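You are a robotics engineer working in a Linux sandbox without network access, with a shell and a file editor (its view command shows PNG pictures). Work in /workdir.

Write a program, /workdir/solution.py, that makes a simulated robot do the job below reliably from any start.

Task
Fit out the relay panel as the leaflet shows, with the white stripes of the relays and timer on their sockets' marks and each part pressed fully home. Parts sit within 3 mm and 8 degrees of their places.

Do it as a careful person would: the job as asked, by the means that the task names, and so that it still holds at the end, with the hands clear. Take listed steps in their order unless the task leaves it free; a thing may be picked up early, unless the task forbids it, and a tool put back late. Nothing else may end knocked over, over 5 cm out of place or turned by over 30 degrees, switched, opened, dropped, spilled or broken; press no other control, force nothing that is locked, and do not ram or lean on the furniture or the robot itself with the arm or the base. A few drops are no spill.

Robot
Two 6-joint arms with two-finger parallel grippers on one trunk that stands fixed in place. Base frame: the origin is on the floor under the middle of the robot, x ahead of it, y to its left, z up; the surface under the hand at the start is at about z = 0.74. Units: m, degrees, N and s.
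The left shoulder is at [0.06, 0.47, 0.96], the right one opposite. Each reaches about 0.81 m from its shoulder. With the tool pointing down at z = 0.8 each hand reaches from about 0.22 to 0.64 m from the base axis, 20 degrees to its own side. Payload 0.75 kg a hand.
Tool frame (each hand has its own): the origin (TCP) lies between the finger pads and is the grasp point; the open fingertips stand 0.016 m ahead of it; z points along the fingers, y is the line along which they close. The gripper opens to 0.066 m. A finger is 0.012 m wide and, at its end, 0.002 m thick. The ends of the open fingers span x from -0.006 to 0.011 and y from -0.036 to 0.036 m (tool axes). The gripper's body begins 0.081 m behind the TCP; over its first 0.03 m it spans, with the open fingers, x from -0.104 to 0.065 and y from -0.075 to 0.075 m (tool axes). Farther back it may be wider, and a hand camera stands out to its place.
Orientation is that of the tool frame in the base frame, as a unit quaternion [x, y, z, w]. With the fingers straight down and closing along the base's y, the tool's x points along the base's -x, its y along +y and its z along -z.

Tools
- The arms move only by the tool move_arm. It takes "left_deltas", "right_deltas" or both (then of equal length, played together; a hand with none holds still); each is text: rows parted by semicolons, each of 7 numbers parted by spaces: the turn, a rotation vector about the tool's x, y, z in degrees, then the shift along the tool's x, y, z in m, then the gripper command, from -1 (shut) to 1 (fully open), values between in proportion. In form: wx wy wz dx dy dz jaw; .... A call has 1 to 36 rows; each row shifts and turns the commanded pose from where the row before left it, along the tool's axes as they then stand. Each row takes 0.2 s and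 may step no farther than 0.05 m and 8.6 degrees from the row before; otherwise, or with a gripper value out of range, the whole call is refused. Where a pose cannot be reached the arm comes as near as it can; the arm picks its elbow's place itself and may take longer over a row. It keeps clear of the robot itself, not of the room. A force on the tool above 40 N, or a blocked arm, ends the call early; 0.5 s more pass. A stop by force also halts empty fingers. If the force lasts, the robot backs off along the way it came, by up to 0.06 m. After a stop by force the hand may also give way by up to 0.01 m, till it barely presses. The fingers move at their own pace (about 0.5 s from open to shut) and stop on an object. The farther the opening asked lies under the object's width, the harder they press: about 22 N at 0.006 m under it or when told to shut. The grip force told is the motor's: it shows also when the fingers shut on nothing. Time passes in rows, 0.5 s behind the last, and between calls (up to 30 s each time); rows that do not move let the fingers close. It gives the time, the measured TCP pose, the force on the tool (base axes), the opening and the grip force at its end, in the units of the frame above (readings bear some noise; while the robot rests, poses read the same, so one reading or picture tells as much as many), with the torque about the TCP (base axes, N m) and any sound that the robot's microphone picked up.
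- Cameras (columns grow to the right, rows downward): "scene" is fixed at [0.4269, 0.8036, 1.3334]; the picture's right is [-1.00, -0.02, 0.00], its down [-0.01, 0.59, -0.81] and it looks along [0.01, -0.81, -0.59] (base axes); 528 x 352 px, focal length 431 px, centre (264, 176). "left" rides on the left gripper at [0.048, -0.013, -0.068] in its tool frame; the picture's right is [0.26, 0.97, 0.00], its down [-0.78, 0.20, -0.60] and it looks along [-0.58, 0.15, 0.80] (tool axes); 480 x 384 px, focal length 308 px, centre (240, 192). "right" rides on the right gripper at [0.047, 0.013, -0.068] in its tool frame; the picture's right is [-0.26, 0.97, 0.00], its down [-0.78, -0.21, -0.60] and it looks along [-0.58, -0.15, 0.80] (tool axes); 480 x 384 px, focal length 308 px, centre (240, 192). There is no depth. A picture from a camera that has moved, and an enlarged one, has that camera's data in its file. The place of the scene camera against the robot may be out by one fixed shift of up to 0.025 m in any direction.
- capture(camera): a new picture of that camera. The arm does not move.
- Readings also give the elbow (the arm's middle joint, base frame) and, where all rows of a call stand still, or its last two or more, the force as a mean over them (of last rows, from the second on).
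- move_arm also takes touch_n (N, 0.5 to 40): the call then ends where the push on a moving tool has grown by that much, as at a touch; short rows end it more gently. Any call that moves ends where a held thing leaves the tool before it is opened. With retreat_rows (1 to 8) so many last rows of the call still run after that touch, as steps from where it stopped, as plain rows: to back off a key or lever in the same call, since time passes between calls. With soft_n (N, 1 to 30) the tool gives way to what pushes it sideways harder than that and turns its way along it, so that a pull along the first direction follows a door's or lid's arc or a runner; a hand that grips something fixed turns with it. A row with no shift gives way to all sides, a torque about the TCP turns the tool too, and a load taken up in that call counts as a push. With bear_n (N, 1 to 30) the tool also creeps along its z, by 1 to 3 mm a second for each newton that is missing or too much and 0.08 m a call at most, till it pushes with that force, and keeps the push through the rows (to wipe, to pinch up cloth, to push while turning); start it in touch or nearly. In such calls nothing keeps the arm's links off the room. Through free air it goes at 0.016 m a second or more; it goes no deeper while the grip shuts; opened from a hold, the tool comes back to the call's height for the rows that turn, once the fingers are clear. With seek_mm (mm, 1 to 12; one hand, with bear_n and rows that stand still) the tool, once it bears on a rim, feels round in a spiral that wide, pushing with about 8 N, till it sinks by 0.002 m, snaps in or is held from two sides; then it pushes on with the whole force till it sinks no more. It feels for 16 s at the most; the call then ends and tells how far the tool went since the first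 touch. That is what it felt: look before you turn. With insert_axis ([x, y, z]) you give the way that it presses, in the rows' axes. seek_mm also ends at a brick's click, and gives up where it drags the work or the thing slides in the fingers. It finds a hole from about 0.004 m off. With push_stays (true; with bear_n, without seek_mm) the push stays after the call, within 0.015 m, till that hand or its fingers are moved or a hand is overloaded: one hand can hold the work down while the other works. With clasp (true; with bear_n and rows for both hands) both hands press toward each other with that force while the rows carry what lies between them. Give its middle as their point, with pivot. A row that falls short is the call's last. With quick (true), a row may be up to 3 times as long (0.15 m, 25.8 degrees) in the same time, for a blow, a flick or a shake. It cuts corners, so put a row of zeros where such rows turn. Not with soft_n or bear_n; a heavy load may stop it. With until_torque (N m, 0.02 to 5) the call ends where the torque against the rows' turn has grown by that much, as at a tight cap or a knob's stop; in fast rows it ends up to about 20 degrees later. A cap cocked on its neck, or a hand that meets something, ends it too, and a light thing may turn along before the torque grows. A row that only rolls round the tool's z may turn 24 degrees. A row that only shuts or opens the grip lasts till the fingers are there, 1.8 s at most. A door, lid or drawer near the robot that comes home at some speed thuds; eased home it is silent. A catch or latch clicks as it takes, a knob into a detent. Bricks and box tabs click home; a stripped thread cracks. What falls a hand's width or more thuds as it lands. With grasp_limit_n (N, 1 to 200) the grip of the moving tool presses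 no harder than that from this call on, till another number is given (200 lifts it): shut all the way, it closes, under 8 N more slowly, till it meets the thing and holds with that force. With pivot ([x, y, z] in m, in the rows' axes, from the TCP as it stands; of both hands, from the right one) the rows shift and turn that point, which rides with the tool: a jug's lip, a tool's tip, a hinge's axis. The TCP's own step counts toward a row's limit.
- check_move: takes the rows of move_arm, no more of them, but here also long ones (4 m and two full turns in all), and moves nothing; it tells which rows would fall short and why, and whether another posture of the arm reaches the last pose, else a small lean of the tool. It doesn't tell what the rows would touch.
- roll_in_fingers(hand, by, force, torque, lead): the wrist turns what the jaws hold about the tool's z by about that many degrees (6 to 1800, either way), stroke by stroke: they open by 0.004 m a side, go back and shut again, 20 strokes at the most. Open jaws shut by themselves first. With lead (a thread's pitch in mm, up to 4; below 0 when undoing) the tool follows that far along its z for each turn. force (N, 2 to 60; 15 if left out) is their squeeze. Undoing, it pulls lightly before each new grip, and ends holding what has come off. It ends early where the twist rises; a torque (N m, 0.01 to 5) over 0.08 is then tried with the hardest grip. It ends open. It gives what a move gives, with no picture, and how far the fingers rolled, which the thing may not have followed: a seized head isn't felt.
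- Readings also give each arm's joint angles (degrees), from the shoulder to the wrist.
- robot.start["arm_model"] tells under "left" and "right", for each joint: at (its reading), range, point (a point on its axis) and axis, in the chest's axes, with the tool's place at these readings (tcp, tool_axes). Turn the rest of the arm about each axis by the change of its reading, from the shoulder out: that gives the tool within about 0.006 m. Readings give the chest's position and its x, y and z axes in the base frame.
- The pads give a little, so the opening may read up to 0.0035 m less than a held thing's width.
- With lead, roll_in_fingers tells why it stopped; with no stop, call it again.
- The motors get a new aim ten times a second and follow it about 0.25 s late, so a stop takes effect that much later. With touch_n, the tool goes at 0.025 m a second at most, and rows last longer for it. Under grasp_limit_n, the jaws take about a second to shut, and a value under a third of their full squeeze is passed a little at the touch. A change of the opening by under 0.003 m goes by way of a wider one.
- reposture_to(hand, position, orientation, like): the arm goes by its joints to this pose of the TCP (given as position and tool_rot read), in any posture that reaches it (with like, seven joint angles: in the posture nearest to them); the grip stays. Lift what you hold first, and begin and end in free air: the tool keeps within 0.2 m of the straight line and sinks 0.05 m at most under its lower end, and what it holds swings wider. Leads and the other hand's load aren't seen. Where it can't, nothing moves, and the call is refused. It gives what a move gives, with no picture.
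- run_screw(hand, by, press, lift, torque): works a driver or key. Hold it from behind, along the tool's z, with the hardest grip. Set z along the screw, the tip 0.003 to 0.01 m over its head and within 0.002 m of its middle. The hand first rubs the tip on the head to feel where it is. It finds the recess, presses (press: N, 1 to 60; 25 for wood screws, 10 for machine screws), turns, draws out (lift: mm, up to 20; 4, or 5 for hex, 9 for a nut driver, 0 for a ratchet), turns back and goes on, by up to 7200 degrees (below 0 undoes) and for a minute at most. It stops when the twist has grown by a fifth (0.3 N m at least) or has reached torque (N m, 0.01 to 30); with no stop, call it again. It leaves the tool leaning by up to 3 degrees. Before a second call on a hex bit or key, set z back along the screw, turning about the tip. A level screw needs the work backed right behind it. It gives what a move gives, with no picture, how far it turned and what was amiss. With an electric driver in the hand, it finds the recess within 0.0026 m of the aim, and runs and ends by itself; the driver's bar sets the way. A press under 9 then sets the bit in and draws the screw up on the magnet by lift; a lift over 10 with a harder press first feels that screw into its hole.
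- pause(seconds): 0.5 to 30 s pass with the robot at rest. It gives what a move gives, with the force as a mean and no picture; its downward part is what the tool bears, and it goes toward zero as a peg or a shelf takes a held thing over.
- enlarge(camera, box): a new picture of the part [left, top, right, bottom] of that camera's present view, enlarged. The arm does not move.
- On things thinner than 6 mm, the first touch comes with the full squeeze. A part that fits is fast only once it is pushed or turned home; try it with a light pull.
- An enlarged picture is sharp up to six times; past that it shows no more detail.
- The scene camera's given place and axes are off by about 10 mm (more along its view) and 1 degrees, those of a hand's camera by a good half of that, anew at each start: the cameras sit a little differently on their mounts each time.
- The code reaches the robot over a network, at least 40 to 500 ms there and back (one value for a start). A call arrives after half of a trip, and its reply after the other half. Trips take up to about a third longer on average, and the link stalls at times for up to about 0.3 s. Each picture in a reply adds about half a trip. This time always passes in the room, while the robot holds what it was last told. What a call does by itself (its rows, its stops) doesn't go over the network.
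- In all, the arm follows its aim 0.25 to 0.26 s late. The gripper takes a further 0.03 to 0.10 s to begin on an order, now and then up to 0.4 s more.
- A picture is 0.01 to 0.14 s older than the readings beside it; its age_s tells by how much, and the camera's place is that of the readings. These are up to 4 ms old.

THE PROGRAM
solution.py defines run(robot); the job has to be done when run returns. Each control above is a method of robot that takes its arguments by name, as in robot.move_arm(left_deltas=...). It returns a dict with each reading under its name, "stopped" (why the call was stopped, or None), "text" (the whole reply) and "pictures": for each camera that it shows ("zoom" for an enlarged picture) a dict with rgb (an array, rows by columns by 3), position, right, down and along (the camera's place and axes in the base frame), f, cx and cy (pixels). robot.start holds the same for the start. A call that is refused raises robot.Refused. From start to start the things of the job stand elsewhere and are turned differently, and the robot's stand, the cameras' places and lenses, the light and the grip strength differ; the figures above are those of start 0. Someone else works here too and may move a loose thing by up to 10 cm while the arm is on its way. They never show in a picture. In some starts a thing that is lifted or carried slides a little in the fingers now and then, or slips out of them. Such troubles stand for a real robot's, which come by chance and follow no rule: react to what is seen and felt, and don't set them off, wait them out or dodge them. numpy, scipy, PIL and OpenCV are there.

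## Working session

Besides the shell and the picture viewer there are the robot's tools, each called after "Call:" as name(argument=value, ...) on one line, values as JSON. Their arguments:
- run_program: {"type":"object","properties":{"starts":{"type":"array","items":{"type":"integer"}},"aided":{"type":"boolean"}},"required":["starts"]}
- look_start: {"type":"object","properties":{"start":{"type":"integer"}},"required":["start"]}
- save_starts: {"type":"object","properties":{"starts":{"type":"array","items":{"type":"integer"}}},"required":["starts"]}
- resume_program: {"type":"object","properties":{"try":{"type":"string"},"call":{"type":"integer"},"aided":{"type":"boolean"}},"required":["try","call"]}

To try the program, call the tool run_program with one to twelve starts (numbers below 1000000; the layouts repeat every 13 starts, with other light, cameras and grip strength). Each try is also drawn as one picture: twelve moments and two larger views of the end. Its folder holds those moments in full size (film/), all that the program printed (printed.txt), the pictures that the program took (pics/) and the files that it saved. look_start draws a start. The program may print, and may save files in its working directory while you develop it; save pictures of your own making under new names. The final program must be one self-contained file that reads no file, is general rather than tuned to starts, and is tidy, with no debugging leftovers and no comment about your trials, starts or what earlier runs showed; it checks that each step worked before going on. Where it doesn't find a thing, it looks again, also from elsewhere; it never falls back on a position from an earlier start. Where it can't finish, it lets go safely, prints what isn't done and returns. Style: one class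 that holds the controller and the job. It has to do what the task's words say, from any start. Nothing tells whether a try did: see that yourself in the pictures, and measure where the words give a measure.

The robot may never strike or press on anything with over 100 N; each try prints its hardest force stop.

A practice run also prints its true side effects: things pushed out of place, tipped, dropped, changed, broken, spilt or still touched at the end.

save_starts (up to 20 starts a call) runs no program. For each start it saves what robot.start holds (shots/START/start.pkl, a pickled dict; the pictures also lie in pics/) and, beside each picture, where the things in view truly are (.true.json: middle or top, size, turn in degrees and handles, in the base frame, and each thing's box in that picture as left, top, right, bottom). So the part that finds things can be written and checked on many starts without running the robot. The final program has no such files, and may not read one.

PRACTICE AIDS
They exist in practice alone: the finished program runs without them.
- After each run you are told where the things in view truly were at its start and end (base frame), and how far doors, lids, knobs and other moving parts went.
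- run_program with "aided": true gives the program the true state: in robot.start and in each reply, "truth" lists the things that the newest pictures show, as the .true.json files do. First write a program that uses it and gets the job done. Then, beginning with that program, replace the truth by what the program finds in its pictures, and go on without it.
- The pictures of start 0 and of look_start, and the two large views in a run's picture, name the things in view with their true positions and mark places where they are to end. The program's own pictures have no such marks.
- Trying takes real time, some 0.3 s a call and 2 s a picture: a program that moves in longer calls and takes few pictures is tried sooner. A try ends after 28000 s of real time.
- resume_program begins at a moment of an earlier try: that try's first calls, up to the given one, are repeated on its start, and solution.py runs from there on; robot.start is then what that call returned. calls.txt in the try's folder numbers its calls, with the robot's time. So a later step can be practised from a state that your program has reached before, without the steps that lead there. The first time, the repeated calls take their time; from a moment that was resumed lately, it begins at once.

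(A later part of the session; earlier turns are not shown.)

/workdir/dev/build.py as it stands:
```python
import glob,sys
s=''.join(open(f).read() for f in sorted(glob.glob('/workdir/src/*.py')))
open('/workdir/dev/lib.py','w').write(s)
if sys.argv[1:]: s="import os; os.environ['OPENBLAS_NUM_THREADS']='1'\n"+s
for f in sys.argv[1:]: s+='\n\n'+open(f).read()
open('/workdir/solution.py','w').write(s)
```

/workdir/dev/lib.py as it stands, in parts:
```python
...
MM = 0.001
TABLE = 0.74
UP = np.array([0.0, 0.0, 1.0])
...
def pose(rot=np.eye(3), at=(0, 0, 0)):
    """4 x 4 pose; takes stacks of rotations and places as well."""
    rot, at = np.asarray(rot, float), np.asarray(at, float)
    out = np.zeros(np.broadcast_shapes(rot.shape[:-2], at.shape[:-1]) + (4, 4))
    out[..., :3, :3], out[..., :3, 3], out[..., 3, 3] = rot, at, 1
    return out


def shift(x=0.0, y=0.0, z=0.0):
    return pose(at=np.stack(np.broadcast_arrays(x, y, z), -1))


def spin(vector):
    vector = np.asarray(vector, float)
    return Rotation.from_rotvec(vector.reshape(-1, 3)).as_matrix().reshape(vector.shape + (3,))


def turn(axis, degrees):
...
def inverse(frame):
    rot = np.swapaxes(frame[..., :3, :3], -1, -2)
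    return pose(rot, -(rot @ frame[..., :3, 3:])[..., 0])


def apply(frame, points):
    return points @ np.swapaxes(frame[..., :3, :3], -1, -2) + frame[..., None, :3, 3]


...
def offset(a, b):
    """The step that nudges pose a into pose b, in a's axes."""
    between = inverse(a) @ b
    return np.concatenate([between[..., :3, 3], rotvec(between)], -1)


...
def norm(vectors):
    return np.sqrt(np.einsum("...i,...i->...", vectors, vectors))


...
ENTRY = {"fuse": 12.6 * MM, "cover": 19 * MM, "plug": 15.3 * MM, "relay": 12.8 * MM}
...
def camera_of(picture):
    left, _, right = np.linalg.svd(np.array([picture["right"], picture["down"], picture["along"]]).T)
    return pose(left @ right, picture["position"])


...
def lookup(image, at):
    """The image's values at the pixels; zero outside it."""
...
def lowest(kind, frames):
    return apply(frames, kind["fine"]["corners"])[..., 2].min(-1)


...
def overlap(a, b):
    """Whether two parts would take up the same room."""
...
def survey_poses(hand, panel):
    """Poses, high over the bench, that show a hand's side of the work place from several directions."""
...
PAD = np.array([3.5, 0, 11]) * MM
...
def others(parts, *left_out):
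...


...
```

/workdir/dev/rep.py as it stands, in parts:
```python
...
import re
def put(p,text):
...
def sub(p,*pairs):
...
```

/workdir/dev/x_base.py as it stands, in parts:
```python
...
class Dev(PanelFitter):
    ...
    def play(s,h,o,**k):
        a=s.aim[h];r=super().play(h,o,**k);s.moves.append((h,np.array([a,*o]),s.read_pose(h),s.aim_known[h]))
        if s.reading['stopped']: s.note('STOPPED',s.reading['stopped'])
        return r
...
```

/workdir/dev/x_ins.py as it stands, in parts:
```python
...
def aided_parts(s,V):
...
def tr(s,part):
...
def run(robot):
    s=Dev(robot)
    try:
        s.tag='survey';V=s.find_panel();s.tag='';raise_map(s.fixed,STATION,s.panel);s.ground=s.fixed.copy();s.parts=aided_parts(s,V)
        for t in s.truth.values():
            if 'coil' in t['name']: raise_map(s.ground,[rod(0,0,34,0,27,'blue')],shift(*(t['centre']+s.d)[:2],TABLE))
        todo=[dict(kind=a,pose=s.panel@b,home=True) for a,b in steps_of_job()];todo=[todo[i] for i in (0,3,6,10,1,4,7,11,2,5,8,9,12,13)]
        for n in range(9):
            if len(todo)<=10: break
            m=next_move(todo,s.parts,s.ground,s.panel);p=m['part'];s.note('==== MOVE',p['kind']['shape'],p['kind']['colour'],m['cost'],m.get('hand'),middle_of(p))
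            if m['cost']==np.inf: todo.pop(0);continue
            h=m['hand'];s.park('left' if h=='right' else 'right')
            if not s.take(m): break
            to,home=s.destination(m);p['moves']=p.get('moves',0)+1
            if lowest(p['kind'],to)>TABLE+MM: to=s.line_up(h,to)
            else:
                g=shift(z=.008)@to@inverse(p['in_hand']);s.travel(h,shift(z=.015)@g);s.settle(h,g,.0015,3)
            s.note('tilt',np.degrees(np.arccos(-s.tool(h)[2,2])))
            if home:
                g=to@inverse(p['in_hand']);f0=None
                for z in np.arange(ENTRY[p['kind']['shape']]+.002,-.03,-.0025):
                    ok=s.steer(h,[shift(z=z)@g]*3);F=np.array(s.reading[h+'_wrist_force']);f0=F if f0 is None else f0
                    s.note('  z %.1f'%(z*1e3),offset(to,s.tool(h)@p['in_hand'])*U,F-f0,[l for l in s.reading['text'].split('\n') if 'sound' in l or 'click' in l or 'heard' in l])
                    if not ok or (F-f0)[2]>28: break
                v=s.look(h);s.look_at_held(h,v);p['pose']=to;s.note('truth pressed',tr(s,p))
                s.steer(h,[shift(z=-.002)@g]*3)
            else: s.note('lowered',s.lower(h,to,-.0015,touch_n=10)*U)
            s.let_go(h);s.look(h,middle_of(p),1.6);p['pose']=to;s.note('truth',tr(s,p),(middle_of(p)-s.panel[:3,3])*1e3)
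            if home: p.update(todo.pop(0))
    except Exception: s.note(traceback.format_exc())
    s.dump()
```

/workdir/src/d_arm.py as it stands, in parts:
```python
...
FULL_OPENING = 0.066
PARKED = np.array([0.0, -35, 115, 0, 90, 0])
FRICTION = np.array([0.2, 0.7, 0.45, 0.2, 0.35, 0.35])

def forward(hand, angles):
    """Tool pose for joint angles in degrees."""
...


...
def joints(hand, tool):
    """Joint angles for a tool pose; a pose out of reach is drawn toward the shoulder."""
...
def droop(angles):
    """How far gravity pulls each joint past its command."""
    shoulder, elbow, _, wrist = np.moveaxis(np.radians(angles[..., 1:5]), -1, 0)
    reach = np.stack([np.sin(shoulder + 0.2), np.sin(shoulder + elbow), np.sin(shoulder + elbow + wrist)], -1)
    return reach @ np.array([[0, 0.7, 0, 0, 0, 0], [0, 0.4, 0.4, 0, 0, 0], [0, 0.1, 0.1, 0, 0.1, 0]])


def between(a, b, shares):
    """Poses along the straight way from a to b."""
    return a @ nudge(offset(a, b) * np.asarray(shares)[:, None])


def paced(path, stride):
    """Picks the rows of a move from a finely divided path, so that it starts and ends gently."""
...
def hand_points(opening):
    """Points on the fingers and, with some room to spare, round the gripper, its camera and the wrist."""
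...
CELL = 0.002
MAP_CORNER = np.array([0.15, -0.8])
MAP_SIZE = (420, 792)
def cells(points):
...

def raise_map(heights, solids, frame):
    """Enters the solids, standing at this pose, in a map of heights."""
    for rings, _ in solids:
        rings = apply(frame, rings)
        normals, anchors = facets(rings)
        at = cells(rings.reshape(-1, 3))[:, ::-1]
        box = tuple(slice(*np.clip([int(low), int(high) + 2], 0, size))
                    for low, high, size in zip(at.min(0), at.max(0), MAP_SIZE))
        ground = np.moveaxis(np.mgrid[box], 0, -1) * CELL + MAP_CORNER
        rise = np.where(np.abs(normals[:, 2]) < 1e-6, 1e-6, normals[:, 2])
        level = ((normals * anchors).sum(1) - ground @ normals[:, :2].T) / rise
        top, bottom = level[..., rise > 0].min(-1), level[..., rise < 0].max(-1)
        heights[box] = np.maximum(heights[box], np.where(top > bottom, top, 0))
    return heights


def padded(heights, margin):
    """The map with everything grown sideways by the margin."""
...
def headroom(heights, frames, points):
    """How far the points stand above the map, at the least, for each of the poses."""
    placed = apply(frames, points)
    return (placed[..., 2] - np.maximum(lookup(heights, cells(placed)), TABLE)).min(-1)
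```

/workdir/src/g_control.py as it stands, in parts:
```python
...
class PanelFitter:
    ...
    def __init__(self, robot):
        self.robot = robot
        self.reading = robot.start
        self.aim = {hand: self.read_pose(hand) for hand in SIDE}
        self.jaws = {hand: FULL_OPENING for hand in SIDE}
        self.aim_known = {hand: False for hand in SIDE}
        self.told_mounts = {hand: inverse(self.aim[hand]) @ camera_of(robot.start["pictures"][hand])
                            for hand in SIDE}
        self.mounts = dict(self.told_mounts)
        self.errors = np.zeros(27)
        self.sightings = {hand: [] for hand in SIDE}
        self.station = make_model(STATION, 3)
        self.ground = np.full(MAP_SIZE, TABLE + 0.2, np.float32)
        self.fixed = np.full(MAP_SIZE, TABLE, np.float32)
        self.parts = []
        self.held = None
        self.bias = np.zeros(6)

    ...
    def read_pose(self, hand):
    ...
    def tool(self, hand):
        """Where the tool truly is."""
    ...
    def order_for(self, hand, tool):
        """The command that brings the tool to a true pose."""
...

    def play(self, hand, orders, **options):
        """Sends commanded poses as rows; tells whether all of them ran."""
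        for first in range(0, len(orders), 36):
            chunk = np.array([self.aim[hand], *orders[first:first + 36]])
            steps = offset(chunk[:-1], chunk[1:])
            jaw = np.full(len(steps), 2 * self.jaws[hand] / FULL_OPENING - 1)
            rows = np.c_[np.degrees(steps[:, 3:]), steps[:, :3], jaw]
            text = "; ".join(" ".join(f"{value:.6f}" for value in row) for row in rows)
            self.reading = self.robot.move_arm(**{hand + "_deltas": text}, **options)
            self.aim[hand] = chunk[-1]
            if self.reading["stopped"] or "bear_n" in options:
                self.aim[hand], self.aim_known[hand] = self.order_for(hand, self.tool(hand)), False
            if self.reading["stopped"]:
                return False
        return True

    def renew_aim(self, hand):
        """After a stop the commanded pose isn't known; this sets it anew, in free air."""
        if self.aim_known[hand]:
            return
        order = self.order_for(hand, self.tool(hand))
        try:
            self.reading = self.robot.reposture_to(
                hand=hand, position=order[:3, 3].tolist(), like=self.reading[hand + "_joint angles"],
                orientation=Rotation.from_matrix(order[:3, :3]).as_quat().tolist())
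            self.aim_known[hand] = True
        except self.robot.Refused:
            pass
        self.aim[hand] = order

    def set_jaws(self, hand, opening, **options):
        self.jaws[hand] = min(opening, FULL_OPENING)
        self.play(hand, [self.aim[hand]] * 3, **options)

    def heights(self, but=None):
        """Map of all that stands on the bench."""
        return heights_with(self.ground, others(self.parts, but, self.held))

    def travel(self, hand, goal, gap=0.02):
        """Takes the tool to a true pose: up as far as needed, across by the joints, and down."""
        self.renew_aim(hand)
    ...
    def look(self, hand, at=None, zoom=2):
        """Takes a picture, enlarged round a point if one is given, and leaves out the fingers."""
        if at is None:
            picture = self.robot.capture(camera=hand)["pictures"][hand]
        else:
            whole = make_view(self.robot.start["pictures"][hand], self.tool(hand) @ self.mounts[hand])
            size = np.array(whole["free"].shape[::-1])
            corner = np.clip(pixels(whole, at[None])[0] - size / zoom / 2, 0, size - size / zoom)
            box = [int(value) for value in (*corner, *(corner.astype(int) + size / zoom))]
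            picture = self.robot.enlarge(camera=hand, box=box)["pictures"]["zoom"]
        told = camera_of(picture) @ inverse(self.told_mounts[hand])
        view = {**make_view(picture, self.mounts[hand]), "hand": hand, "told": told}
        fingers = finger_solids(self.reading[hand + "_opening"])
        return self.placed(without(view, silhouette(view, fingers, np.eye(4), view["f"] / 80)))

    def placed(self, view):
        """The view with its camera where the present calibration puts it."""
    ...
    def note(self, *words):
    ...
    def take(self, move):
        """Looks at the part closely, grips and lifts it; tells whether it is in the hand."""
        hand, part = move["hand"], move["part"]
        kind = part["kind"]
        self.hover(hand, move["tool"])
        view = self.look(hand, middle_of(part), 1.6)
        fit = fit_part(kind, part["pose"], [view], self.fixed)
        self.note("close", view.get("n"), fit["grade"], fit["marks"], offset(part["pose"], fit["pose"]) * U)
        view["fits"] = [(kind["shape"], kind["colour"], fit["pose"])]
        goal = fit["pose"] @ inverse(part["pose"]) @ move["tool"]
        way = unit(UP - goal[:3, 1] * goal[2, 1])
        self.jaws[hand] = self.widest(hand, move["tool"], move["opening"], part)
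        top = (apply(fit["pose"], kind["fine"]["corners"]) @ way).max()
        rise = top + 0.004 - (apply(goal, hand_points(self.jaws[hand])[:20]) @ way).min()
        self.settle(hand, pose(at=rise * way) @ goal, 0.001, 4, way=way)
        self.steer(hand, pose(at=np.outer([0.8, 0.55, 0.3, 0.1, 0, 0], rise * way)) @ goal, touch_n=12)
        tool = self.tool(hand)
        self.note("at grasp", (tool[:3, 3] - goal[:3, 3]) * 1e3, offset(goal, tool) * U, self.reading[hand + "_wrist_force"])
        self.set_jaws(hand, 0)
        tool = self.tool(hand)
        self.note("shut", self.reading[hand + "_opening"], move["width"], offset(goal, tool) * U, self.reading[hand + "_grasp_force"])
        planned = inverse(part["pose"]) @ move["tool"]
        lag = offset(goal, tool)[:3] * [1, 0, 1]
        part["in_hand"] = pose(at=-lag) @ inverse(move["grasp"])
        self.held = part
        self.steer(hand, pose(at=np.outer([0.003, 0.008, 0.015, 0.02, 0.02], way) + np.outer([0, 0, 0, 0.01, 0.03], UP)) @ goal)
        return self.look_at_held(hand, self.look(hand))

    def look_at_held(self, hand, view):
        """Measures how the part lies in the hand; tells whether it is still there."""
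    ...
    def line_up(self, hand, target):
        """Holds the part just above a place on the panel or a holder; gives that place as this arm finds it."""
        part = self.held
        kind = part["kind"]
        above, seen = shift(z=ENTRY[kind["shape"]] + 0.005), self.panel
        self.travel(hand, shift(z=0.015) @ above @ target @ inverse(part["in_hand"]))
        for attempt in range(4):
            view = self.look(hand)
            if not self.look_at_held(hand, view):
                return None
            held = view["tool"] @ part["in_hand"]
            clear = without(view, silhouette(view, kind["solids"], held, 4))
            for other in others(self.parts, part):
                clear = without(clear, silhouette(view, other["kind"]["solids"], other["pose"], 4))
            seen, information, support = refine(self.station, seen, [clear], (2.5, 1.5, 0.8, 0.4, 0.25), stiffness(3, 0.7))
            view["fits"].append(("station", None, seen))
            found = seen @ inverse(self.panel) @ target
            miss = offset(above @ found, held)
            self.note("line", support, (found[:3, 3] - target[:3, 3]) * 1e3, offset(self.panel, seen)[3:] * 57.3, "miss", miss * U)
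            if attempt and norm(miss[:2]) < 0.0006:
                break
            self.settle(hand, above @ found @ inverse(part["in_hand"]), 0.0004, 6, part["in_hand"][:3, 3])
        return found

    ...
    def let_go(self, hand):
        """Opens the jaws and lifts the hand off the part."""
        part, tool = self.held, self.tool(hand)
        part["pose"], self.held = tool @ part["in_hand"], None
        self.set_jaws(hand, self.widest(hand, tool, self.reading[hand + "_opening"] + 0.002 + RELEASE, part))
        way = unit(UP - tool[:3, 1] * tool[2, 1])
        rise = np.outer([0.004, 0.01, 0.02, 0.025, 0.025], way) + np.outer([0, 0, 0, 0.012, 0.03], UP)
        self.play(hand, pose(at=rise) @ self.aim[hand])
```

```bash
cd /workdir && cat runs/019*/log.txt | sed 's/  */ /g'
```

```text
9 up [-5.44 1.08 -8.74] [-8.06 -1.13 -0.4 ] [0.25 1.21 0.24] [92. 68. 42. 21. 7. 0. 0. 0.]
11 down [ -5.28 1.98 -20.37] [10.39 0.21 -0.6 ] [1.97 0.37 0.24] [41. 36. 21. 11. 4. 0. 0. 0.]
13 up [-3.39 -1.68 -7.44] [-10.54 -0.35 -0.4 ] [ 0.26 0.94 -0.04] [-41. -42. -25. -13. -4. 0. 0. 0.]
15 down [ -3.86 1.84 -20.27] [ 9.83 0.21 -1.1 ] [ 2.17 -0.02 0.28] [41. 37. 22. 11. 4. 0. 0. 0.]
23 v2 [ 0.17 1.48 -3.97] [1.56 0.85 1. ] [ 0.75 -0.6 0.46] [12. 10. 8. 6. 4. 2. 0. 0.]
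29 v4 [-0.54 1.48 -2.97] [0.92 0.49 1.2 ] [ 0.61 -0.54 0.64] [24. 20. 16. 12. 8. 4. 0. 0.]
33 v6 [-0.75 1.41 -3.47] [ 2.33 -0.21 1.6 ] [ 0.58 -0.39 0.51] [36. 30. 24. 18. 12. 6. 0. 0.]
36 v10 [ 0.95 1.41 -3.97] [ 0.99 -0.71 1.9 ] [ 1.02 -1.1 0.78] [60. 50. 40. 30. 20. 10. 0. 0.]
40 v15 [ 0.17 1.06 -1.97] [ 0.99 -0.42 2. ] [ 0.74 -0.97 0.93] [60. 45. 30. 15. 0. 0.]
42 v20 [ 0.03 1.2 -3.77] [1.27 0.42 2.4 ] [ 0.71 -0.56 0.47] [60. 40. 20. 0. 0.]
45 v30 [-1.32 0.85 -3.57] [1.77 0.35 2.5 ] [ 0.45 -0.13 0.38] [60. 30. 0. 0.]
51 u2 [ -6.9 0.64 -24.67] [ 0.78 0.07 -3.4 ] [ 1.99 1.18 -0.4 ] [-12. -10. -8. -6. -4. -2. 0. 0.]
55 u4 [ -5.56 0.71 -23.97] [ 0.99 -0.42 -3.3 ] [ 2.27 0.53 -0.03] [-24. -20. -16. -12. -8. -4. 0. 0.]
58 u10 [ -6.2 0.64 -23.87] [ 0.78 -0.35 -3.7 ] [ 2.11 0.8 -0.14] [-40. -30. -20. -10. 0. 0.]
61 u20 [ -4.85 0.57 -25.07] [ 0.28 0.14 -2.7 ] [ 2.44 0.41 -0.15] [-40. -20. 0. 0.]
66 pause [ -3.93 0.78 -22.67] [ 1.2 -1.06 -2.5 ] [ 2.31 0.19 -0.05] [-40. -20. 0. 0.]
72 pause [ -3.23 0.78 -20.77] [ 1.2 -0.49 -1.5 ] [ 2.16 0.09 -0.05] [-40. -20. 0. 0.]
78 pause [ -2.94 0.78 -19.27] [ 2.26 -0.28 -0.5 ] [ 2.01 0.08 -0.05] [-40. -20. 0. 0.]
83 pause [ -2.73 0.85 -18.07] [ 2.33 0.07 -1.5 ] [1.91 0.02 0.02] [-40. -20. 0. 0.]
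84 step-2 [ -2.45 0.85 -15.97] [ 5.87 0.49 -0.1 ] [ 1.74 -0.09 0.13] [2. 0. 0.]
86 step-2 [ -2.38 0.64 -15.47] [ 6.08 0.42 -0.1 ] [ 1.75 -0.19 0.23] [2. 0. 0.]
86 step-2 [ -2.17 0.71 -13.57] [ 5.59 -0.07 0.9 ] [ 1.62 -0.34 0.4 ] [2. 0. 0.]
88 step-4 [ -2.52 0.92 -12.47] [6.08 0.42 1. ] [ 1.44 -0.22 0.4 ] [4. 0. 0.]
89 step-4 [ -2.52 0.92 -11.27] [ 5.09 -0.14 1. ] [1.13 0.13 0.05] [4. 0. 0.]
90 step-8 [-1.95 0.92 -6.07] [-0.35 -0.35 0.9 ] [ 0.69 -0.09 0.35] [8. 0. 0.]
91 step-8 [-1.32 0.99 -4.07] [-0.64 -0.07 1.9 ] [ 0.52 -0.17 0.35] [8. 0. 0.]
92 step2 [-1.46 0.99 -6.37] [0.57 0.14 1. ] [ 0.71 -0.06 0.15] [-2. 0. 0.]
93 step2 [-1.67 0.92 -8.57] [-0.14 -0. 0.5 ] [ 0.8 0.21 -0.21] [-2. 0. 0.]
94 step2 [ -2.66 0.92 -10.57] [-0.21 -0.21 -0.8 ] [ 0.9 0.42 -0.27] [-2. 0. 0.]
95 step4 [ -4.85 0.85 -14.07] [-4.74 0.35 -1.8 ] [1.19 0.58 0.02] [-4. 0. 0.]
96 step4 [ -5.7 0.85 -17.17] [-3.04 -0.07 -2.5 ] [1.5 0.62 0.08] [-4. 0. 0.]
97 step8 [ -6.9 0.78 -22.17] [-0.35 0.49 -2.7 ] [ 1.79 1.05 -0.24] [-8. 0. 0.]
98 step8 [ -7.12 0.71 -24.67] [-0.14 0.28 -3.1 ] [ 1.94 1.28 -0.44] [-8. 0. 0.]
```

```bash
cd /workdir/dev
python3 - <<'E'
from rep import *
sub('d_arm.py','FRICTION = np.array([0.2, 0.7, 0.45, 0.2, 0.35, 0.35])','SPRINGS = np.array([250, 330, 280, 65, 110, 30])',
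'''    """How far gravity pulls each joint past its command."""''','''    """How far gravity pulls each joint past its command, after a move downward."""''',
'[[0, 0.7, 0, 0, 0, 0], [0, 0.4, 0.4, 0, 0, 0], [0, 0.1, 0.1, 0, 0.1, 0]])','[[0, 0.5, 0, 0, 0, 0], [0, 0.3, 0.1, 0, 0, 0], [0, 0.1, 0.1, 0, 0.1, 0]])',
'def between(a, b, shares):','''def pushing(hand, tool, depth):
    """The pose to aim at, about `depth` lower, so that the soft joints push straight down from this one."""
    angles = joints(hand, tool)
    levers = (forward(hand, angles + 0.01 * np.eye(6))[:, 2, 3] - forward(hand, angles)[2, 3]) / 0.01
    return forward(hand, angles - depth * levers / SPRINGS / (levers ** 2 / SPRINGS).sum())


def between(a, b, shares):''',
'''    return (placed[..., 2] - np.maximum(lookup(heights, cells(placed)), TABLE)).min(-1)''','''    return (placed[..., 2] - np.maximum(lookup(heights, cells(placed).clip(0)), TABLE)).min(-1)''',
'def raise_map(','''def bare_map():
    """The bench, and the robot's own base at its near edge."""
    heights = np.full(MAP_SIZE, TABLE, np.float32)
    heights[:int((0.19 - MAP_CORNER[0]) / CELL)] = 0.84
    return heights


def raise_map(''')
sub('g_control.py','self.fixed = np.full(MAP_SIZE, TABLE, np.float32)','self.fixed = bare_map()',
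'''        told = camera_of(picture) @ inverse(self.told_mounts[hand])
''','','"told": told}','"told": self.read_pose(hand)}')
put('g_control.py','''
    def play(self, hand, orders, **options):
        """Sends commanded poses as rows, with more rows between those far apart; tells whether all of them ran."""
        poses = [self.aim[hand]]
        for order in orders:
            step = offset(poses[-1], order)
            count = int(max(norm(step[:3]) / 0.045, norm(step[3:]) / np.radians(8))) + 1
            poses += list(between(poses[-1], order, np.arange(1, count + 1) / count))
        for first in range(0, len(poses) - 1, 36):
            chunk = np.array(poses[first:first + 37])
            steps = offset(chunk[:-1], chunk[1:])
            jaw = np.full(len(steps), 2 * self.jaws[hand] / FULL_OPENING - 1)
            rows = np.c_[np.degrees(steps[:, 3:]), steps[:, :3], jaw]
            text = "; ".join(" ".join(f"{value:.6f}" for value in row) for row in rows)
            self.reading = self.robot.move_arm(**{hand + "_deltas": text}, **options)
            self.aim[hand] = chunk[-1]
            if self.reading["stopped"] or "short" in self.reading["text"]:
                self.aim[hand], self.aim_known[hand] = self.read_pose(hand), False
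                return False
        return True

    def travel(self, hand, goal, drop=0.0):
        """Takes the tool to a true pose: up as far as needed, across by the joints, and down by `drop` at least."""
        self.renew_aim(hand)
        self.bias = np.zeros(6)
        start, shares = self.tool(hand), np.linspace(0, 1, 50)
        points = hand_points(max(self.jaws[hand], self.reading[hand + "_opening"]))
        if self.held:
            points = np.vstack([points, apply(self.held["in_hand"], self.held["kind"]["rough"]["points"])])
        first, last = joints(hand, np.array([start, shift(z=drop) @ goal]))
        across = forward(hand, first + (last - first) * shares[:, None])
        needed = (0.035 - headroom(padded(self.heights(), 0.016), across, points)).clip(0)
        across = shift(z=needed.max()) @ across
        path = np.concatenate([between(start, across[0], shares), across, between(across[-1], goal, shares)])
        return self.play(hand, [*paced(self.order_for(hand, path), 0.04), self.order_for(hand, goal)])

    def steer(self, hand, path, **options):
        """Moves through true poses, with the correction that the last arrivals called for."""
        corrected = pose(at=self.bias[:3]) @ np.asarray(path) @ pose(spin(self.bias[3:]))
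        return self.play(hand, self.order_for(hand, corrected), **options)

    def miss(self, hand, goal, point=PAD, way=UP):
        """How far a point of the tool is from its goal: sideways, as a vector, and along the way."""
        miss = apply(self.tool(hand), point[None])[0] - apply(goal, point[None])[0]
        return miss - way * (miss @ way), miss @ way

    def settle(self, hand, goal, within, tries, point=PAD, way=UP):
        """Corrects the command, step by step, till a point of the tool rests at its goal."""
        for attempt in range(tries):
            aside, height = self.miss(hand, goal, point, way)
            askew = offset(goal, self.tool(hand))[3:]
            square = norm(askew) < np.radians(1.2) or attempt > 1
            self.note("settle", aside * 1e3, height * 1e3, askew * 57.3)
            if square and norm(aside) < within and -0.003 < height < 0.0012:
                return True
            self.bias[:3] -= 0.7 * aside + way * (0.8 * height if abs(height) > 0.001 else 0)
            self.bias[3:] -= 0 if square else 0.7 * askew
            self.steer(hand, [goal] * 2)
        return False

    def hover(self, hand, tool):
        """Opens the hand and takes it to where it sees what it would grasp at this pose."""
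        above = shift(z=0.03) @ tool @ shift(z=-0.04)
        room = headroom(padded(self.heights(), 0.012), above, hand_points(FULL_OPENING))
        self.travel(hand, shift(z=max(0.028 - room, 0)) @ above)
        if self.jaws[hand] < FULL_OPENING:
            self.set_jaws(hand, FULL_OPENING)

    def insert(self, hand, target, most):
        """Feels the held part into its hole and pushes it down with up to `most` newtons; tells whether it got there."""
        goal, entry = target @ inverse(self.held["in_hand"]), ENTRY[self.held["kind"]["shape"]]
        point = apply(self.held["in_hand"], np.array([[0, 0, -entry / 2]]))[0]
        level, idle, waits = self.miss(hand, goal, point)[1], self.reading[hand + "_wrist_force"][2], 0
        for _ in range(45):
            aside, height = self.miss(hand, goal, point)
            force = self.reading[hand + "_wrist_force"][2] - idle
            self.note("  ins", "%.1f" % (level * 1e3), aside[:2] * 1e3, "%.1f" % (height * 1e3), "F %.1f" % force, self.reading[hand + "_wrist_force"][:2], self.reading.get("heard", ""), waits)
            if "snap" in self.reading["text"] or force > most or height < -0.005:
                break
            circle = np.zeros((2, 3))
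            if height > entry - 0.004:
                level = max(level - 0.002, height - 0.005 - 0.0002 * waits)
                waits += height - level > 0.0045
                self.bias[:3] -= 0.6 * aside
                if waits > 3:
                    circle = np.vstack([turn("z", np.arange(0, 360, 45))[:, :3, 0] * min(0.5 * waits, 5) * MM, circle])
                if waits > 14:
                    break
            else:
                level -= 0.004
                self.bias[:3] -= 0.25 * aside
            depth = max(height - level - 0.0015, 0)
            if not self.steer(hand, pose(at=circle) @ pushing(hand, shift(z=level + depth) @ goal, depth)):
                break
        self.pushed = level
        return height < 0.003
''')
sub('g_control.py','''        self.settle(hand, pose(at=rise * way) @ goal, 0.001, 4, way=way)
        self.steer(hand, pose(at=np.outer([0.8, 0.55, 0.3, 0.1, 0, 0], rise * way)) @ goal, touch_n=12)
''','''        gate = pose(at=rise * way) @ goal
        self.steer(hand, shift(z=np.array([34, 34, 26, 16, 7, 0, 0]) * MM) @ gate)
        self.settle(hand, gate, 0.0012, 5, way=way)
        self.steer(hand, between(gate, pose(at=0.004 * way) @ goal, [0.25, 0.5, 0.75, 1, 1]))
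        self.bias[:3] -= 0.7 * self.miss(hand, goal, way=way)[0]
        self.steer(hand, [goal] * 2)
        self.settle(hand, goal, 0.0012, 3, way=way)
''','rise = top + 0.004','rise = top + 0.006',
'''        self.travel(hand, shift(z=0.015) @ above @ target @ inverse(part["in_hand"]))
        for attempt in range(4):''','''        self.travel(hand, shift(z=0.006) @ above @ target @ inverse(part["in_hand"]), 0.03)
        for attempt in range(3):''','''            if attempt and norm(miss[:2]) < 0.0006:
                break
            self.settle(hand, above @ found @ inverse(part["in_hand"]), 0.0004, 6, part["in_hand"][:3, 3])
''','''            goal = above @ found @ inverse(part["in_hand"])
            self.steer(hand, [goal] * 2)
            self.settle(hand, goal, 0.0008, 5, part["in_hand"][:3, 3])
            if attempt and norm(miss[:2]) < 0.003:
                break
''','np.outer([0, 0, 0, 0.01, 0.03], UP)','np.outer([0.012, 0.016, 0.02, 0.03, 0.05], UP)','np.outer([0, 0, 0, 0.012, 0.03], UP)','np.outer([0.012, 0.016, 0.02, 0.03, 0.05], UP)')
s=open('x_ins.py').read()
a=s.index("            if lowest(p['kind'],to)");b=s.index("            s.let_go(h)")
s=s[:a]+'''            p0=to
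            if lowest(p['kind'],to)>TABLE+MM:
                to=s.line_up(h,to);s.note('tilt',np.degrees(np.arccos(-s.tool(h)[2,2])));g=to@inverse(p['in_hand'])
                s.note('inserted',s.insert(h,to,26 if home else 6))
                v=s.look(h);s.look_at_held(h,v);p['pose']=to;s.note('truth pressed',tr(s,p))
                s.steer(h,[shift(z=s.miss(h,g)[1])@g]*3)
            else:
                g=to@inverse(p['in_hand']);s.travel(h,shift(z=.007)@g,.03);s.settle(h,shift(z=.007)@g,.003,3);s.steer(h,shift(z=np.array([4,2,0,-1,-1])*MM)@g);s.note('lowered',offset(to,s.tool(h)@p['in_hand'])*U)
'''+s[b:]
s=s.replace("if not s.take(m): break","""if not s.take(m):
                s.held=None;s.jaws[h]=.066;s.truth={};V=[]
                for g in survey_poses(h,s.panel): s.travel(h,g);V.append(s.look(h))
                c=[f for f in aided_parts(s,V) if f['kind'] is p['kind'] and not any(overlap(f,o) for o in others(s.parts,p))];p.update(c[0]);continue""").replace("(0,3,6,10,1,4,7,11,2,5,8,9,12,13)","(6,10,7,11,0,3,1,4,2,5,8,9,12,13)").replace('<=10','<=9')
open('x_ins.py','w').write(s)
sub('/workdir/dev/x_base.py',"s.aim_known[h]))","s.aim_known[h],s.reading[h+'_wrist_force'],s.reading[h+'_ft_torque'],s.reading['time']))","if s.reading['stopped']: s.note('STOPPED',s.reading['stopped'])","if not r: s.note('STOPPED',s.reading['stopped'],[l for l in s.reading['text'].split('\\n') if 'short' in l])")
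E
cd .. && python3 dev/build.py dev/x_base.py dev/x_ins.py
```

```text
(no output)
```

Call:
run_program(starts=[54,56,57,58,63,64], aided=true)

```text
start 54: the program ran to its end; ended at 26 s after 13 calls; force stops 0; side effects: none; picture: runs/020_start54/film.png
truly, at the start (base frame, m): blue topped relay middle [0.698, 0.194, 0.772], turned -180.0 degrees; orange relay middle [0.637, 0.227, 0.772], turned 25.0 degrees; blue topped relay middle [0.717, 0.364, 0.772], turned 73.0 degrees; grey timer middle [0.35, 0.212, 0.774], turned 149.0 degrees; green fuse middle [0.491, -0.079, 0.755], turned 92.0 degrees; green fuse middle [0.658, -0.086, 0.747], turned 166.0 degrees; red fuse middle [0.604, -0.207, 0.747], turned 167.0 degrees; clear fuse cover middle [0.658, 0.067, 0.758], turned -11.0 degrees; clear fuse cover middle [0.377, -0.15, 0.758], turned 111.0 degrees; clear fuse cover middle [0.328, 0.094, 0.758], turned 93.0 degrees; red link plug middle [0.359, 0.354, 0.759], turned 137.0 degrees; yellow link plug middle [0.411, 0.28, 0.759], turned -50.0 degrees; blue link plug middle [0.478, 0.316, 0.759], turned -114.0 degrees; black link plug middle [0.609, 0.295, 0.759], turned -1.0 degrees
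truly, at the end (base frame, m): blue topped relay middle [0.698, 0.194, 0.772], turned -180.0 degrees; orange relay middle [0.637, 0.227, 0.772], turned 25.0 degrees; blue topped relay middle [0.717, 0.364, 0.772], turned 73.0 degrees; grey timer middle [0.35, 0.212, 0.774], turned 149.0 degrees; green fuse middle [0.491, -0.079, 0.755], turned 92.0 degrees; green fuse middle [0.658, -0.086, 0.747], turned 166.0 degrees; red fuse middle [0.604, -0.207, 0.747], turned 167.0 degrees; clear fuse cover middle [0.658, 0.067, 0.758], turned -11.0 degrees; clear fuse cover middle [0.377, -0.15, 0.758], turned 111.0 degrees; clear fuse cover middle [0.328, 0.094, 0.758], turned 93.0 degrees; red link plug middle [0.359, 0.354, 0.759], turned 137.0 degrees; yellow link plug middle [0.411, 0.28, 0.759], turned -50.0 degrees; blue link plug middle [0.478, 0.316, 0.759], turned -114.0 degrees; black link plug middle [0.609, 0.295, 0.759], turned -1.0 degrees; grey arc cover middle [0.5, -0.42, 0.83], turned -90.0 degrees; red armature middle [0.5, -0.42, 0.812], turned -90.0 degrees

start 56: the program ran to its end; ended at 596 s after 296 calls; force stops 0; side effects: none; picture: runs/020_start56/film.png
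truly, at the start (base frame, m): blue topped relay middle [0.387, 0.117, 0.756], turned -85.0 degrees; orange relay middle [0.32, 0.307, 0.772], turned 23.0 degrees; blue topped relay middle [0.633, -0.003, 0.772], turned -141.0 degrees; grey timer middle [0.348, 0.241, 0.774], turned -122.0 degrees; green fuse middle [0.569, -0.213, 0.747], turned 149.0 degrees; green fuse middle [0.556, -0.106, 0.747], turned 62.0 degrees; red fuse middle [0.309, -0.12, 0.747], turned -169.0 degrees; clear fuse cover middle [0.307, -0.199, 0.758], turned -36.0 degrees; clear fuse cover middle [0.412, -0.296, 0.758], turned -145.0 degrees; clear fuse cover middle [0.338, 0.004, 0.758], turned -18.0 degrees; red link plug middle [0.417, 0.376, 0.759], turned 128.0 degrees; yellow link plug middle [0.714, 0.347, 0.759], turned -159.0 degrees; blue link plug middle [0.659, 0.174, 0.759], turned -141.0 degrees; black link plug middle [0.66, 0.308, 0.746], turned -35.0 degrees; new blue coil middle [0.485, -0.36, 0.753], turned -82.0 degrees; grey arc cover middle [0.5, -0.52, 0.83], turned -90.0 degrees
truly, at the end (base frame, m): blue topped relay middle [0.58, 0.153, 0.785], turned -90.0 degrees; orange relay middle [0.579, 0.091, 0.785], turned -90.0 degrees; blue topped relay middle [0.633, -0.003, 0.772], turned -141.0 degrees; grey timer middle [0.348, 0.241, 0.774], turned -122.0 degrees; green fuse middle [0.487, 0.162, 0.771], turned -90.0 degrees; red fuse middle [0.309, -0.12, 0.747], turned -169.0 degrees; clear fuse cover middle [0.307, -0.199, 0.758], turned -36.0 degrees; clear fuse cover middle [0.412, -0.296, 0.758], turned -145.0 degrees; clear fuse cover middle [0.338, 0.004, 0.758], turned -18.0 degrees; red link plug middle [0.512, 0.024, 0.771], turned -90.0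 degrees; yellow link plug middle [0.512, -0.036, 0.771], turned 90.0 degrees; blue link plug middle [0.659, 0.174, 0.759], turned -141.0 degrees; black link plug middle [0.66, 0.308, 0.746], turned -35.0 degrees; leaflet middle [0.794, -0.013, 0.873], turned -89.0 degrees; grey arc cover middle [0.5, -0.52, 0.83], turned -90.0 degrees; red armature middle [0.5, -0.52, 0.812], turned -90.0 degrees

start 57: the program ran to its end; ended at 576 s after 322 calls; force stops 0; side effects: none; picture: runs/020_start57/film.png
truly, at the start (base frame, m): blue topped relay middle [0.322, 0.125, 0.772], turned 57.0 degrees; orange relay middle [0.354, 0.022, 0.772], turned 92.0 degrees; blue topped relay middle [0.397, 0.39, 0.772], turned 51.0 degrees; grey timer middle [0.688, 0.125, 0.756], turned 177.0 degrees; green fuse middle [0.648, -0.148, 0.747], turned -70.0 degrees; green fuse middle [0.564, -0.107, 0.747], turned 65.0 degrees; red fuse middle [0.428, -0.045, 0.752], turned 104.0 degrees; clear fuse cover middle [0.562, -0.179, 0.758], turned 102.0 degrees; clear fuse cover middle [0.641, -0.079, 0.758], turned 178.0 degrees; clear fuse cover middle [0.544, -0.256, 0.758], turned 167.0 degrees; red link plug middle [0.618, 0.214, 0.762], turned 0.0 degrees; yellow link plug middle [0.383, 0.144, 0.759], turned 27.0 degrees; blue link plug middle [0.446, 0.204, 0.759], turned 46.0 degrees; black link plug middle [0.353, 0.222, 0.759], turned 50.0 degrees; new blue coil middle [0.485, -0.36, 0.753], turned -82.0 degrees
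truly, at the end (base frame, m): blue topped relay middle [0.322, 0.125, 0.772], turned 57.0 degrees; orange relay middle [0.548, 0.118, 0.779], turned -1.0 degrees; blue topped relay middle [0.58, 0.153, 0.785], turned -90.0 degrees; grey timer middle [0.33, -0.07, 0.756], turned -104.0 degrees; green fuse middle [0.648, -0.148, 0.747], turned -70.0 degrees; green fuse middle [0.488, 0.162, 0.77], turned -90.0 degrees; red fuse middle [0.428, -0.045, 0.752], turned 104.0 degrees; clear fuse cover middle [0.562, -0.179, 0.758], turned 102.0 degrees; clear fuse cover middle [0.641, -0.079, 0.758], turned 178.0 degrees; clear fuse cover middle [0.544, -0.256, 0.758], turned 167.0 degrees; red link plug middle [0.53, 0.01, 0.763], turned -99.0 degrees; yellow link plug middle [0.512, -0.036, 0.771], turned 90.0 degrees; blue link plug middle [0.446, 0.204, 0.759], turned 46.0 degrees; black link plug middle [0.353, 0.222, 0.759], turned 50.0 degrees; grey arc cover middle [0.5, -0.52, 0.83], turned -90.0 degrees; leaflet middle [0.825, 0.04, 0.873], turned -88.0 degrees

start 58: the program ran to its end; ended at 589 s after 282 calls; force stops 0; side effects: none; picture: runs/020_start58/film.png
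truly, at the start (base frame, m): blue topped relay middle [0.321, 0.126, 0.772], turned 102.0 degrees; orange relay middle [0.661, 0.422, 0.772], turned -33.0 degrees; blue topped relay middle [0.588, 0.105, 0.772], turned 58.0 degrees; grey timer middle [0.628, 0.178, 0.756], turned 75.0 degrees; green fuse middle [0.346, -0.219, 0.747], turned 62.0 degrees; green fuse middle [0.328, 0.019, 0.747], turned 2.0 degrees; red fuse middle [0.451, 0.102, 0.755], turned 87.0 degrees; clear fuse cover middle [0.288, -0.037, 0.758], turned 79.0 degrees; clear fuse cover middle [0.526, -0.168, 0.758], turned 23.0 degrees; clear fuse cover middle [0.61, -0.056, 0.758], turned -160.0 degrees; red link plug middle [0.757, 0.284, 0.759], turned -22.0 degrees; yellow link plug middle [0.38, 0.146, 0.759], turned 158.0 degrees; blue link plug middle [0.336, 0.241, 0.759], turned -22.0 degrees; black link plug middle [0.386, 0.246, 0.759], turned 60.0 degrees; new blue coil middle [0.435, -0.31, 0.753], turned -82.0 degrees
truly, at the end (base frame, m): blue topped relay middle [0.53, 0.203, 0.785], turned -90.0 degrees; orange relay middle [0.53, 0.141, 0.785], turned -90.0 degrees; blue topped relay middle [0.588, 0.105, 0.772], turned 58.0 degrees; grey timer middle [0.628, 0.178, 0.756], turned 75.0 degrees; green fuse middle [0.346, -0.219, 0.747], turned 62.0 degrees; green fuse middle [0.439, 0.212, 0.775], turned 89.0 degrees; red fuse middle [0.451, 0.102, 0.755], turned 87.0 degrees; clear fuse cover middle [0.288, -0.037, 0.758], turned 79.0 degrees; clear fuse cover middle [0.526, -0.168, 0.758], turned 23.0 degrees; clear fuse cover middle [0.61, -0.056, 0.758], turned -160.0 degrees; blue link plug middle [0.336, 0.241, 0.759], turned -22.0 degrees; black link plug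 middle [0.386, 0.246, 0.759], turned 60.0 degrees; grey arc cover middle [0.45, -0.47, 0.83], turned -90.0 degrees; white coil retainer middle [0.45, -0.47, 0.79], turned -90.0 degrees; burnt coil middle [0.45, -0.47, 0.773], turned -90.0 degrees; leaflet middle [0.784, 0.011, 0.873], turned -94.0 degrees

start 63: the program ran to its end; ended at 542 s after 267 calls; force stops 0; side effects: none; picture: runs/020_start63/film.png
truly, at the start (base frame, m): blue topped relay middle [0.476, 0.066, 0.772], turned 147.0 degrees; orange relay middle [0.544, 0.375, 0.756], turned 64.0 degrees; blue topped relay middle [0.35, 0.154, 0.772], turned -117.0 degrees; grey timer middle [0.652, 0.376, 0.756], turned -16.0 degrees; green fuse middle [0.539, -0.128, 0.747], turned 89.0 degrees; green fuse middle [0.407, -0.166, 0.747], turned 35.0 degrees; red fuse middle [0.587, -0.295, 0.747], turned 16.0 degrees; clear fuse cover middle [0.446, -0.26, 0.758], turned 11.0 degrees; clear fuse cover middle [0.637, -0.187, 0.758], turned -86.0 degrees; clear fuse cover middle [0.454, -0.384, 0.758], turned -91.0 degrees; red link plug middle [0.436, 0.3, 0.759], turned 126.0 degrees; yellow link plug middle [0.654, -0.14, 0.759], turned 74.0 degrees; blue link plug middle [0.722, 0.298, 0.759], turned -64.0 degrees; black link plug middle [0.481, -0.007, 0.759], turned -111.0 degrees
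truly, at the end (base frame, m): blue topped relay middle [0.631, 0.103, 0.794], turned -90.0 degrees; orange relay middle [0.564, 0.242, 0.774], turned 58.0 degrees; blue topped relay middle [0.35, 0.154, 0.772], turned -117.0 degrees; grey timer middle [0.652, 0.376, 0.756], turned -16.0 degrees; green fuse middle [0.539, -0.128, 0.747], turned 89.0 degrees; red fuse middle [0.587, -0.295, 0.747], turned 16.0 degrees; clear fuse cover middle [0.446, -0.26, 0.758], turned 11.0 degrees; clear fuse cover middle [0.637, -0.187, 0.758], turned -86.0 degrees; clear fuse cover middle [0.454, -0.384, 0.758], turned -91.0 degrees; red link plug middle [0.58, -0.03, 0.764], turned -91.0 degrees; yellow link plug middle [0.562, -0.085, 0.771], turned 90.0 degrees; blue link plug middle [0.722, 0.298, 0.759], turned -64.0 degrees; leaflet middle [0.892, 0.065, 0.873], turned -94.0 degrees; grey arc cover middle [0.55, -0.57, 0.83], turned -90.0 degrees; red armature middle [0.55, -0.57, 0.812], turned -90.0 degrees; white coil retainer middle [0.55, -0.57, 0.79], turned -90.0 degrees

start 64: the program ran to its end; ended at 738 s after 354 calls; force stops 8, the hardest at 43 N; side effects: none; picture: runs/020_start64/film.png
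truly, at the start (base frame, m): blue topped relay middle [0.363, 0.265, 0.772], turned -129.0 degrees; orange relay middle [0.545, 0.375, 0.756], turned -116.0 degrees; blue topped relay middle [0.469, 0.212, 0.777], turned -90.0 degrees; grey timer middle [0.631, 0.119, 0.774], turned -74.0 degrees; green fuse middle [0.604, -0.155, 0.747], turned -13.0 degrees; green fuse middle [0.583, -0.335, 0.747], turned -177.0 degrees; red fuse middle [0.397, -0.136, 0.747], turned -13.0 degrees; clear fuse cover middle [0.407, 0.015, 0.758], turned -134.0 degrees; clear fuse cover middle [0.645, -0.261, 0.758], turned 4.0 degrees; clear fuse cover middle [0.331, -0.315, 0.758], turned -88.0 degrees; red link plug middle [0.67, 0.293, 0.759], turned -103.0 degrees; yellow link plug middle [0.652, -0.127, 0.759], turned 77.0 degrees; blue link plug middle [0.465, 0.15, 0.759], turned -25.0 degrees; black link plug middle [0.312, 0.066, 0.759], turned 125.0 degrees; new blue coil middle [0.485, -0.41, 0.753], turned -82.0 degrees; grey arc cover middle [0.5, -0.57, 0.83], turned -90.0 degrees
truly, at the end (base frame, m): blue topped relay middle [0.308, 0.308, 0.756], turned -102.0 degrees; blue topped relay middle [0.37, 0.21, 0.756], turned 10.0 degrees; grey timer middle [0.631, 0.119, 0.774], turned -74.0 degrees; green fuse middle [0.604, -0.155, 0.747], turned -13.0 degrees; green fuse middle [0.583, -0.335, 0.747], turned -177.0 degrees; red fuse middle [0.397, -0.136, 0.747], turned -13.0 degrees; clear fuse cover middle [0.407, 0.015, 0.758], turned -134.0 degrees; clear fuse cover middle [0.645, -0.261, 0.758], turned 4.0 degrees; clear fuse cover middle [0.331, -0.315, 0.758], turned -88.0 degrees; red link plug middle [0.538, -0.094, 0.763], turned -136.0 degrees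; yellow link plug middle [0.652, -0.127, 0.759], turned 77.0 degrees; blue link plug middle [0.448, 0.16, 0.748], turned -1.0 degrees; black link plug middle [0.312, 0.066, 0.759], turned 125.0 degrees; grey arc cover middle [0.5, -0.57, 0.83], turned -90.0 degrees; red armature middle [0.5, -0.57, 0.812], turned -90.0 degrees; white coil retainer middle [0.5, -0.57, 0.79], turned -90.0 degrees
```

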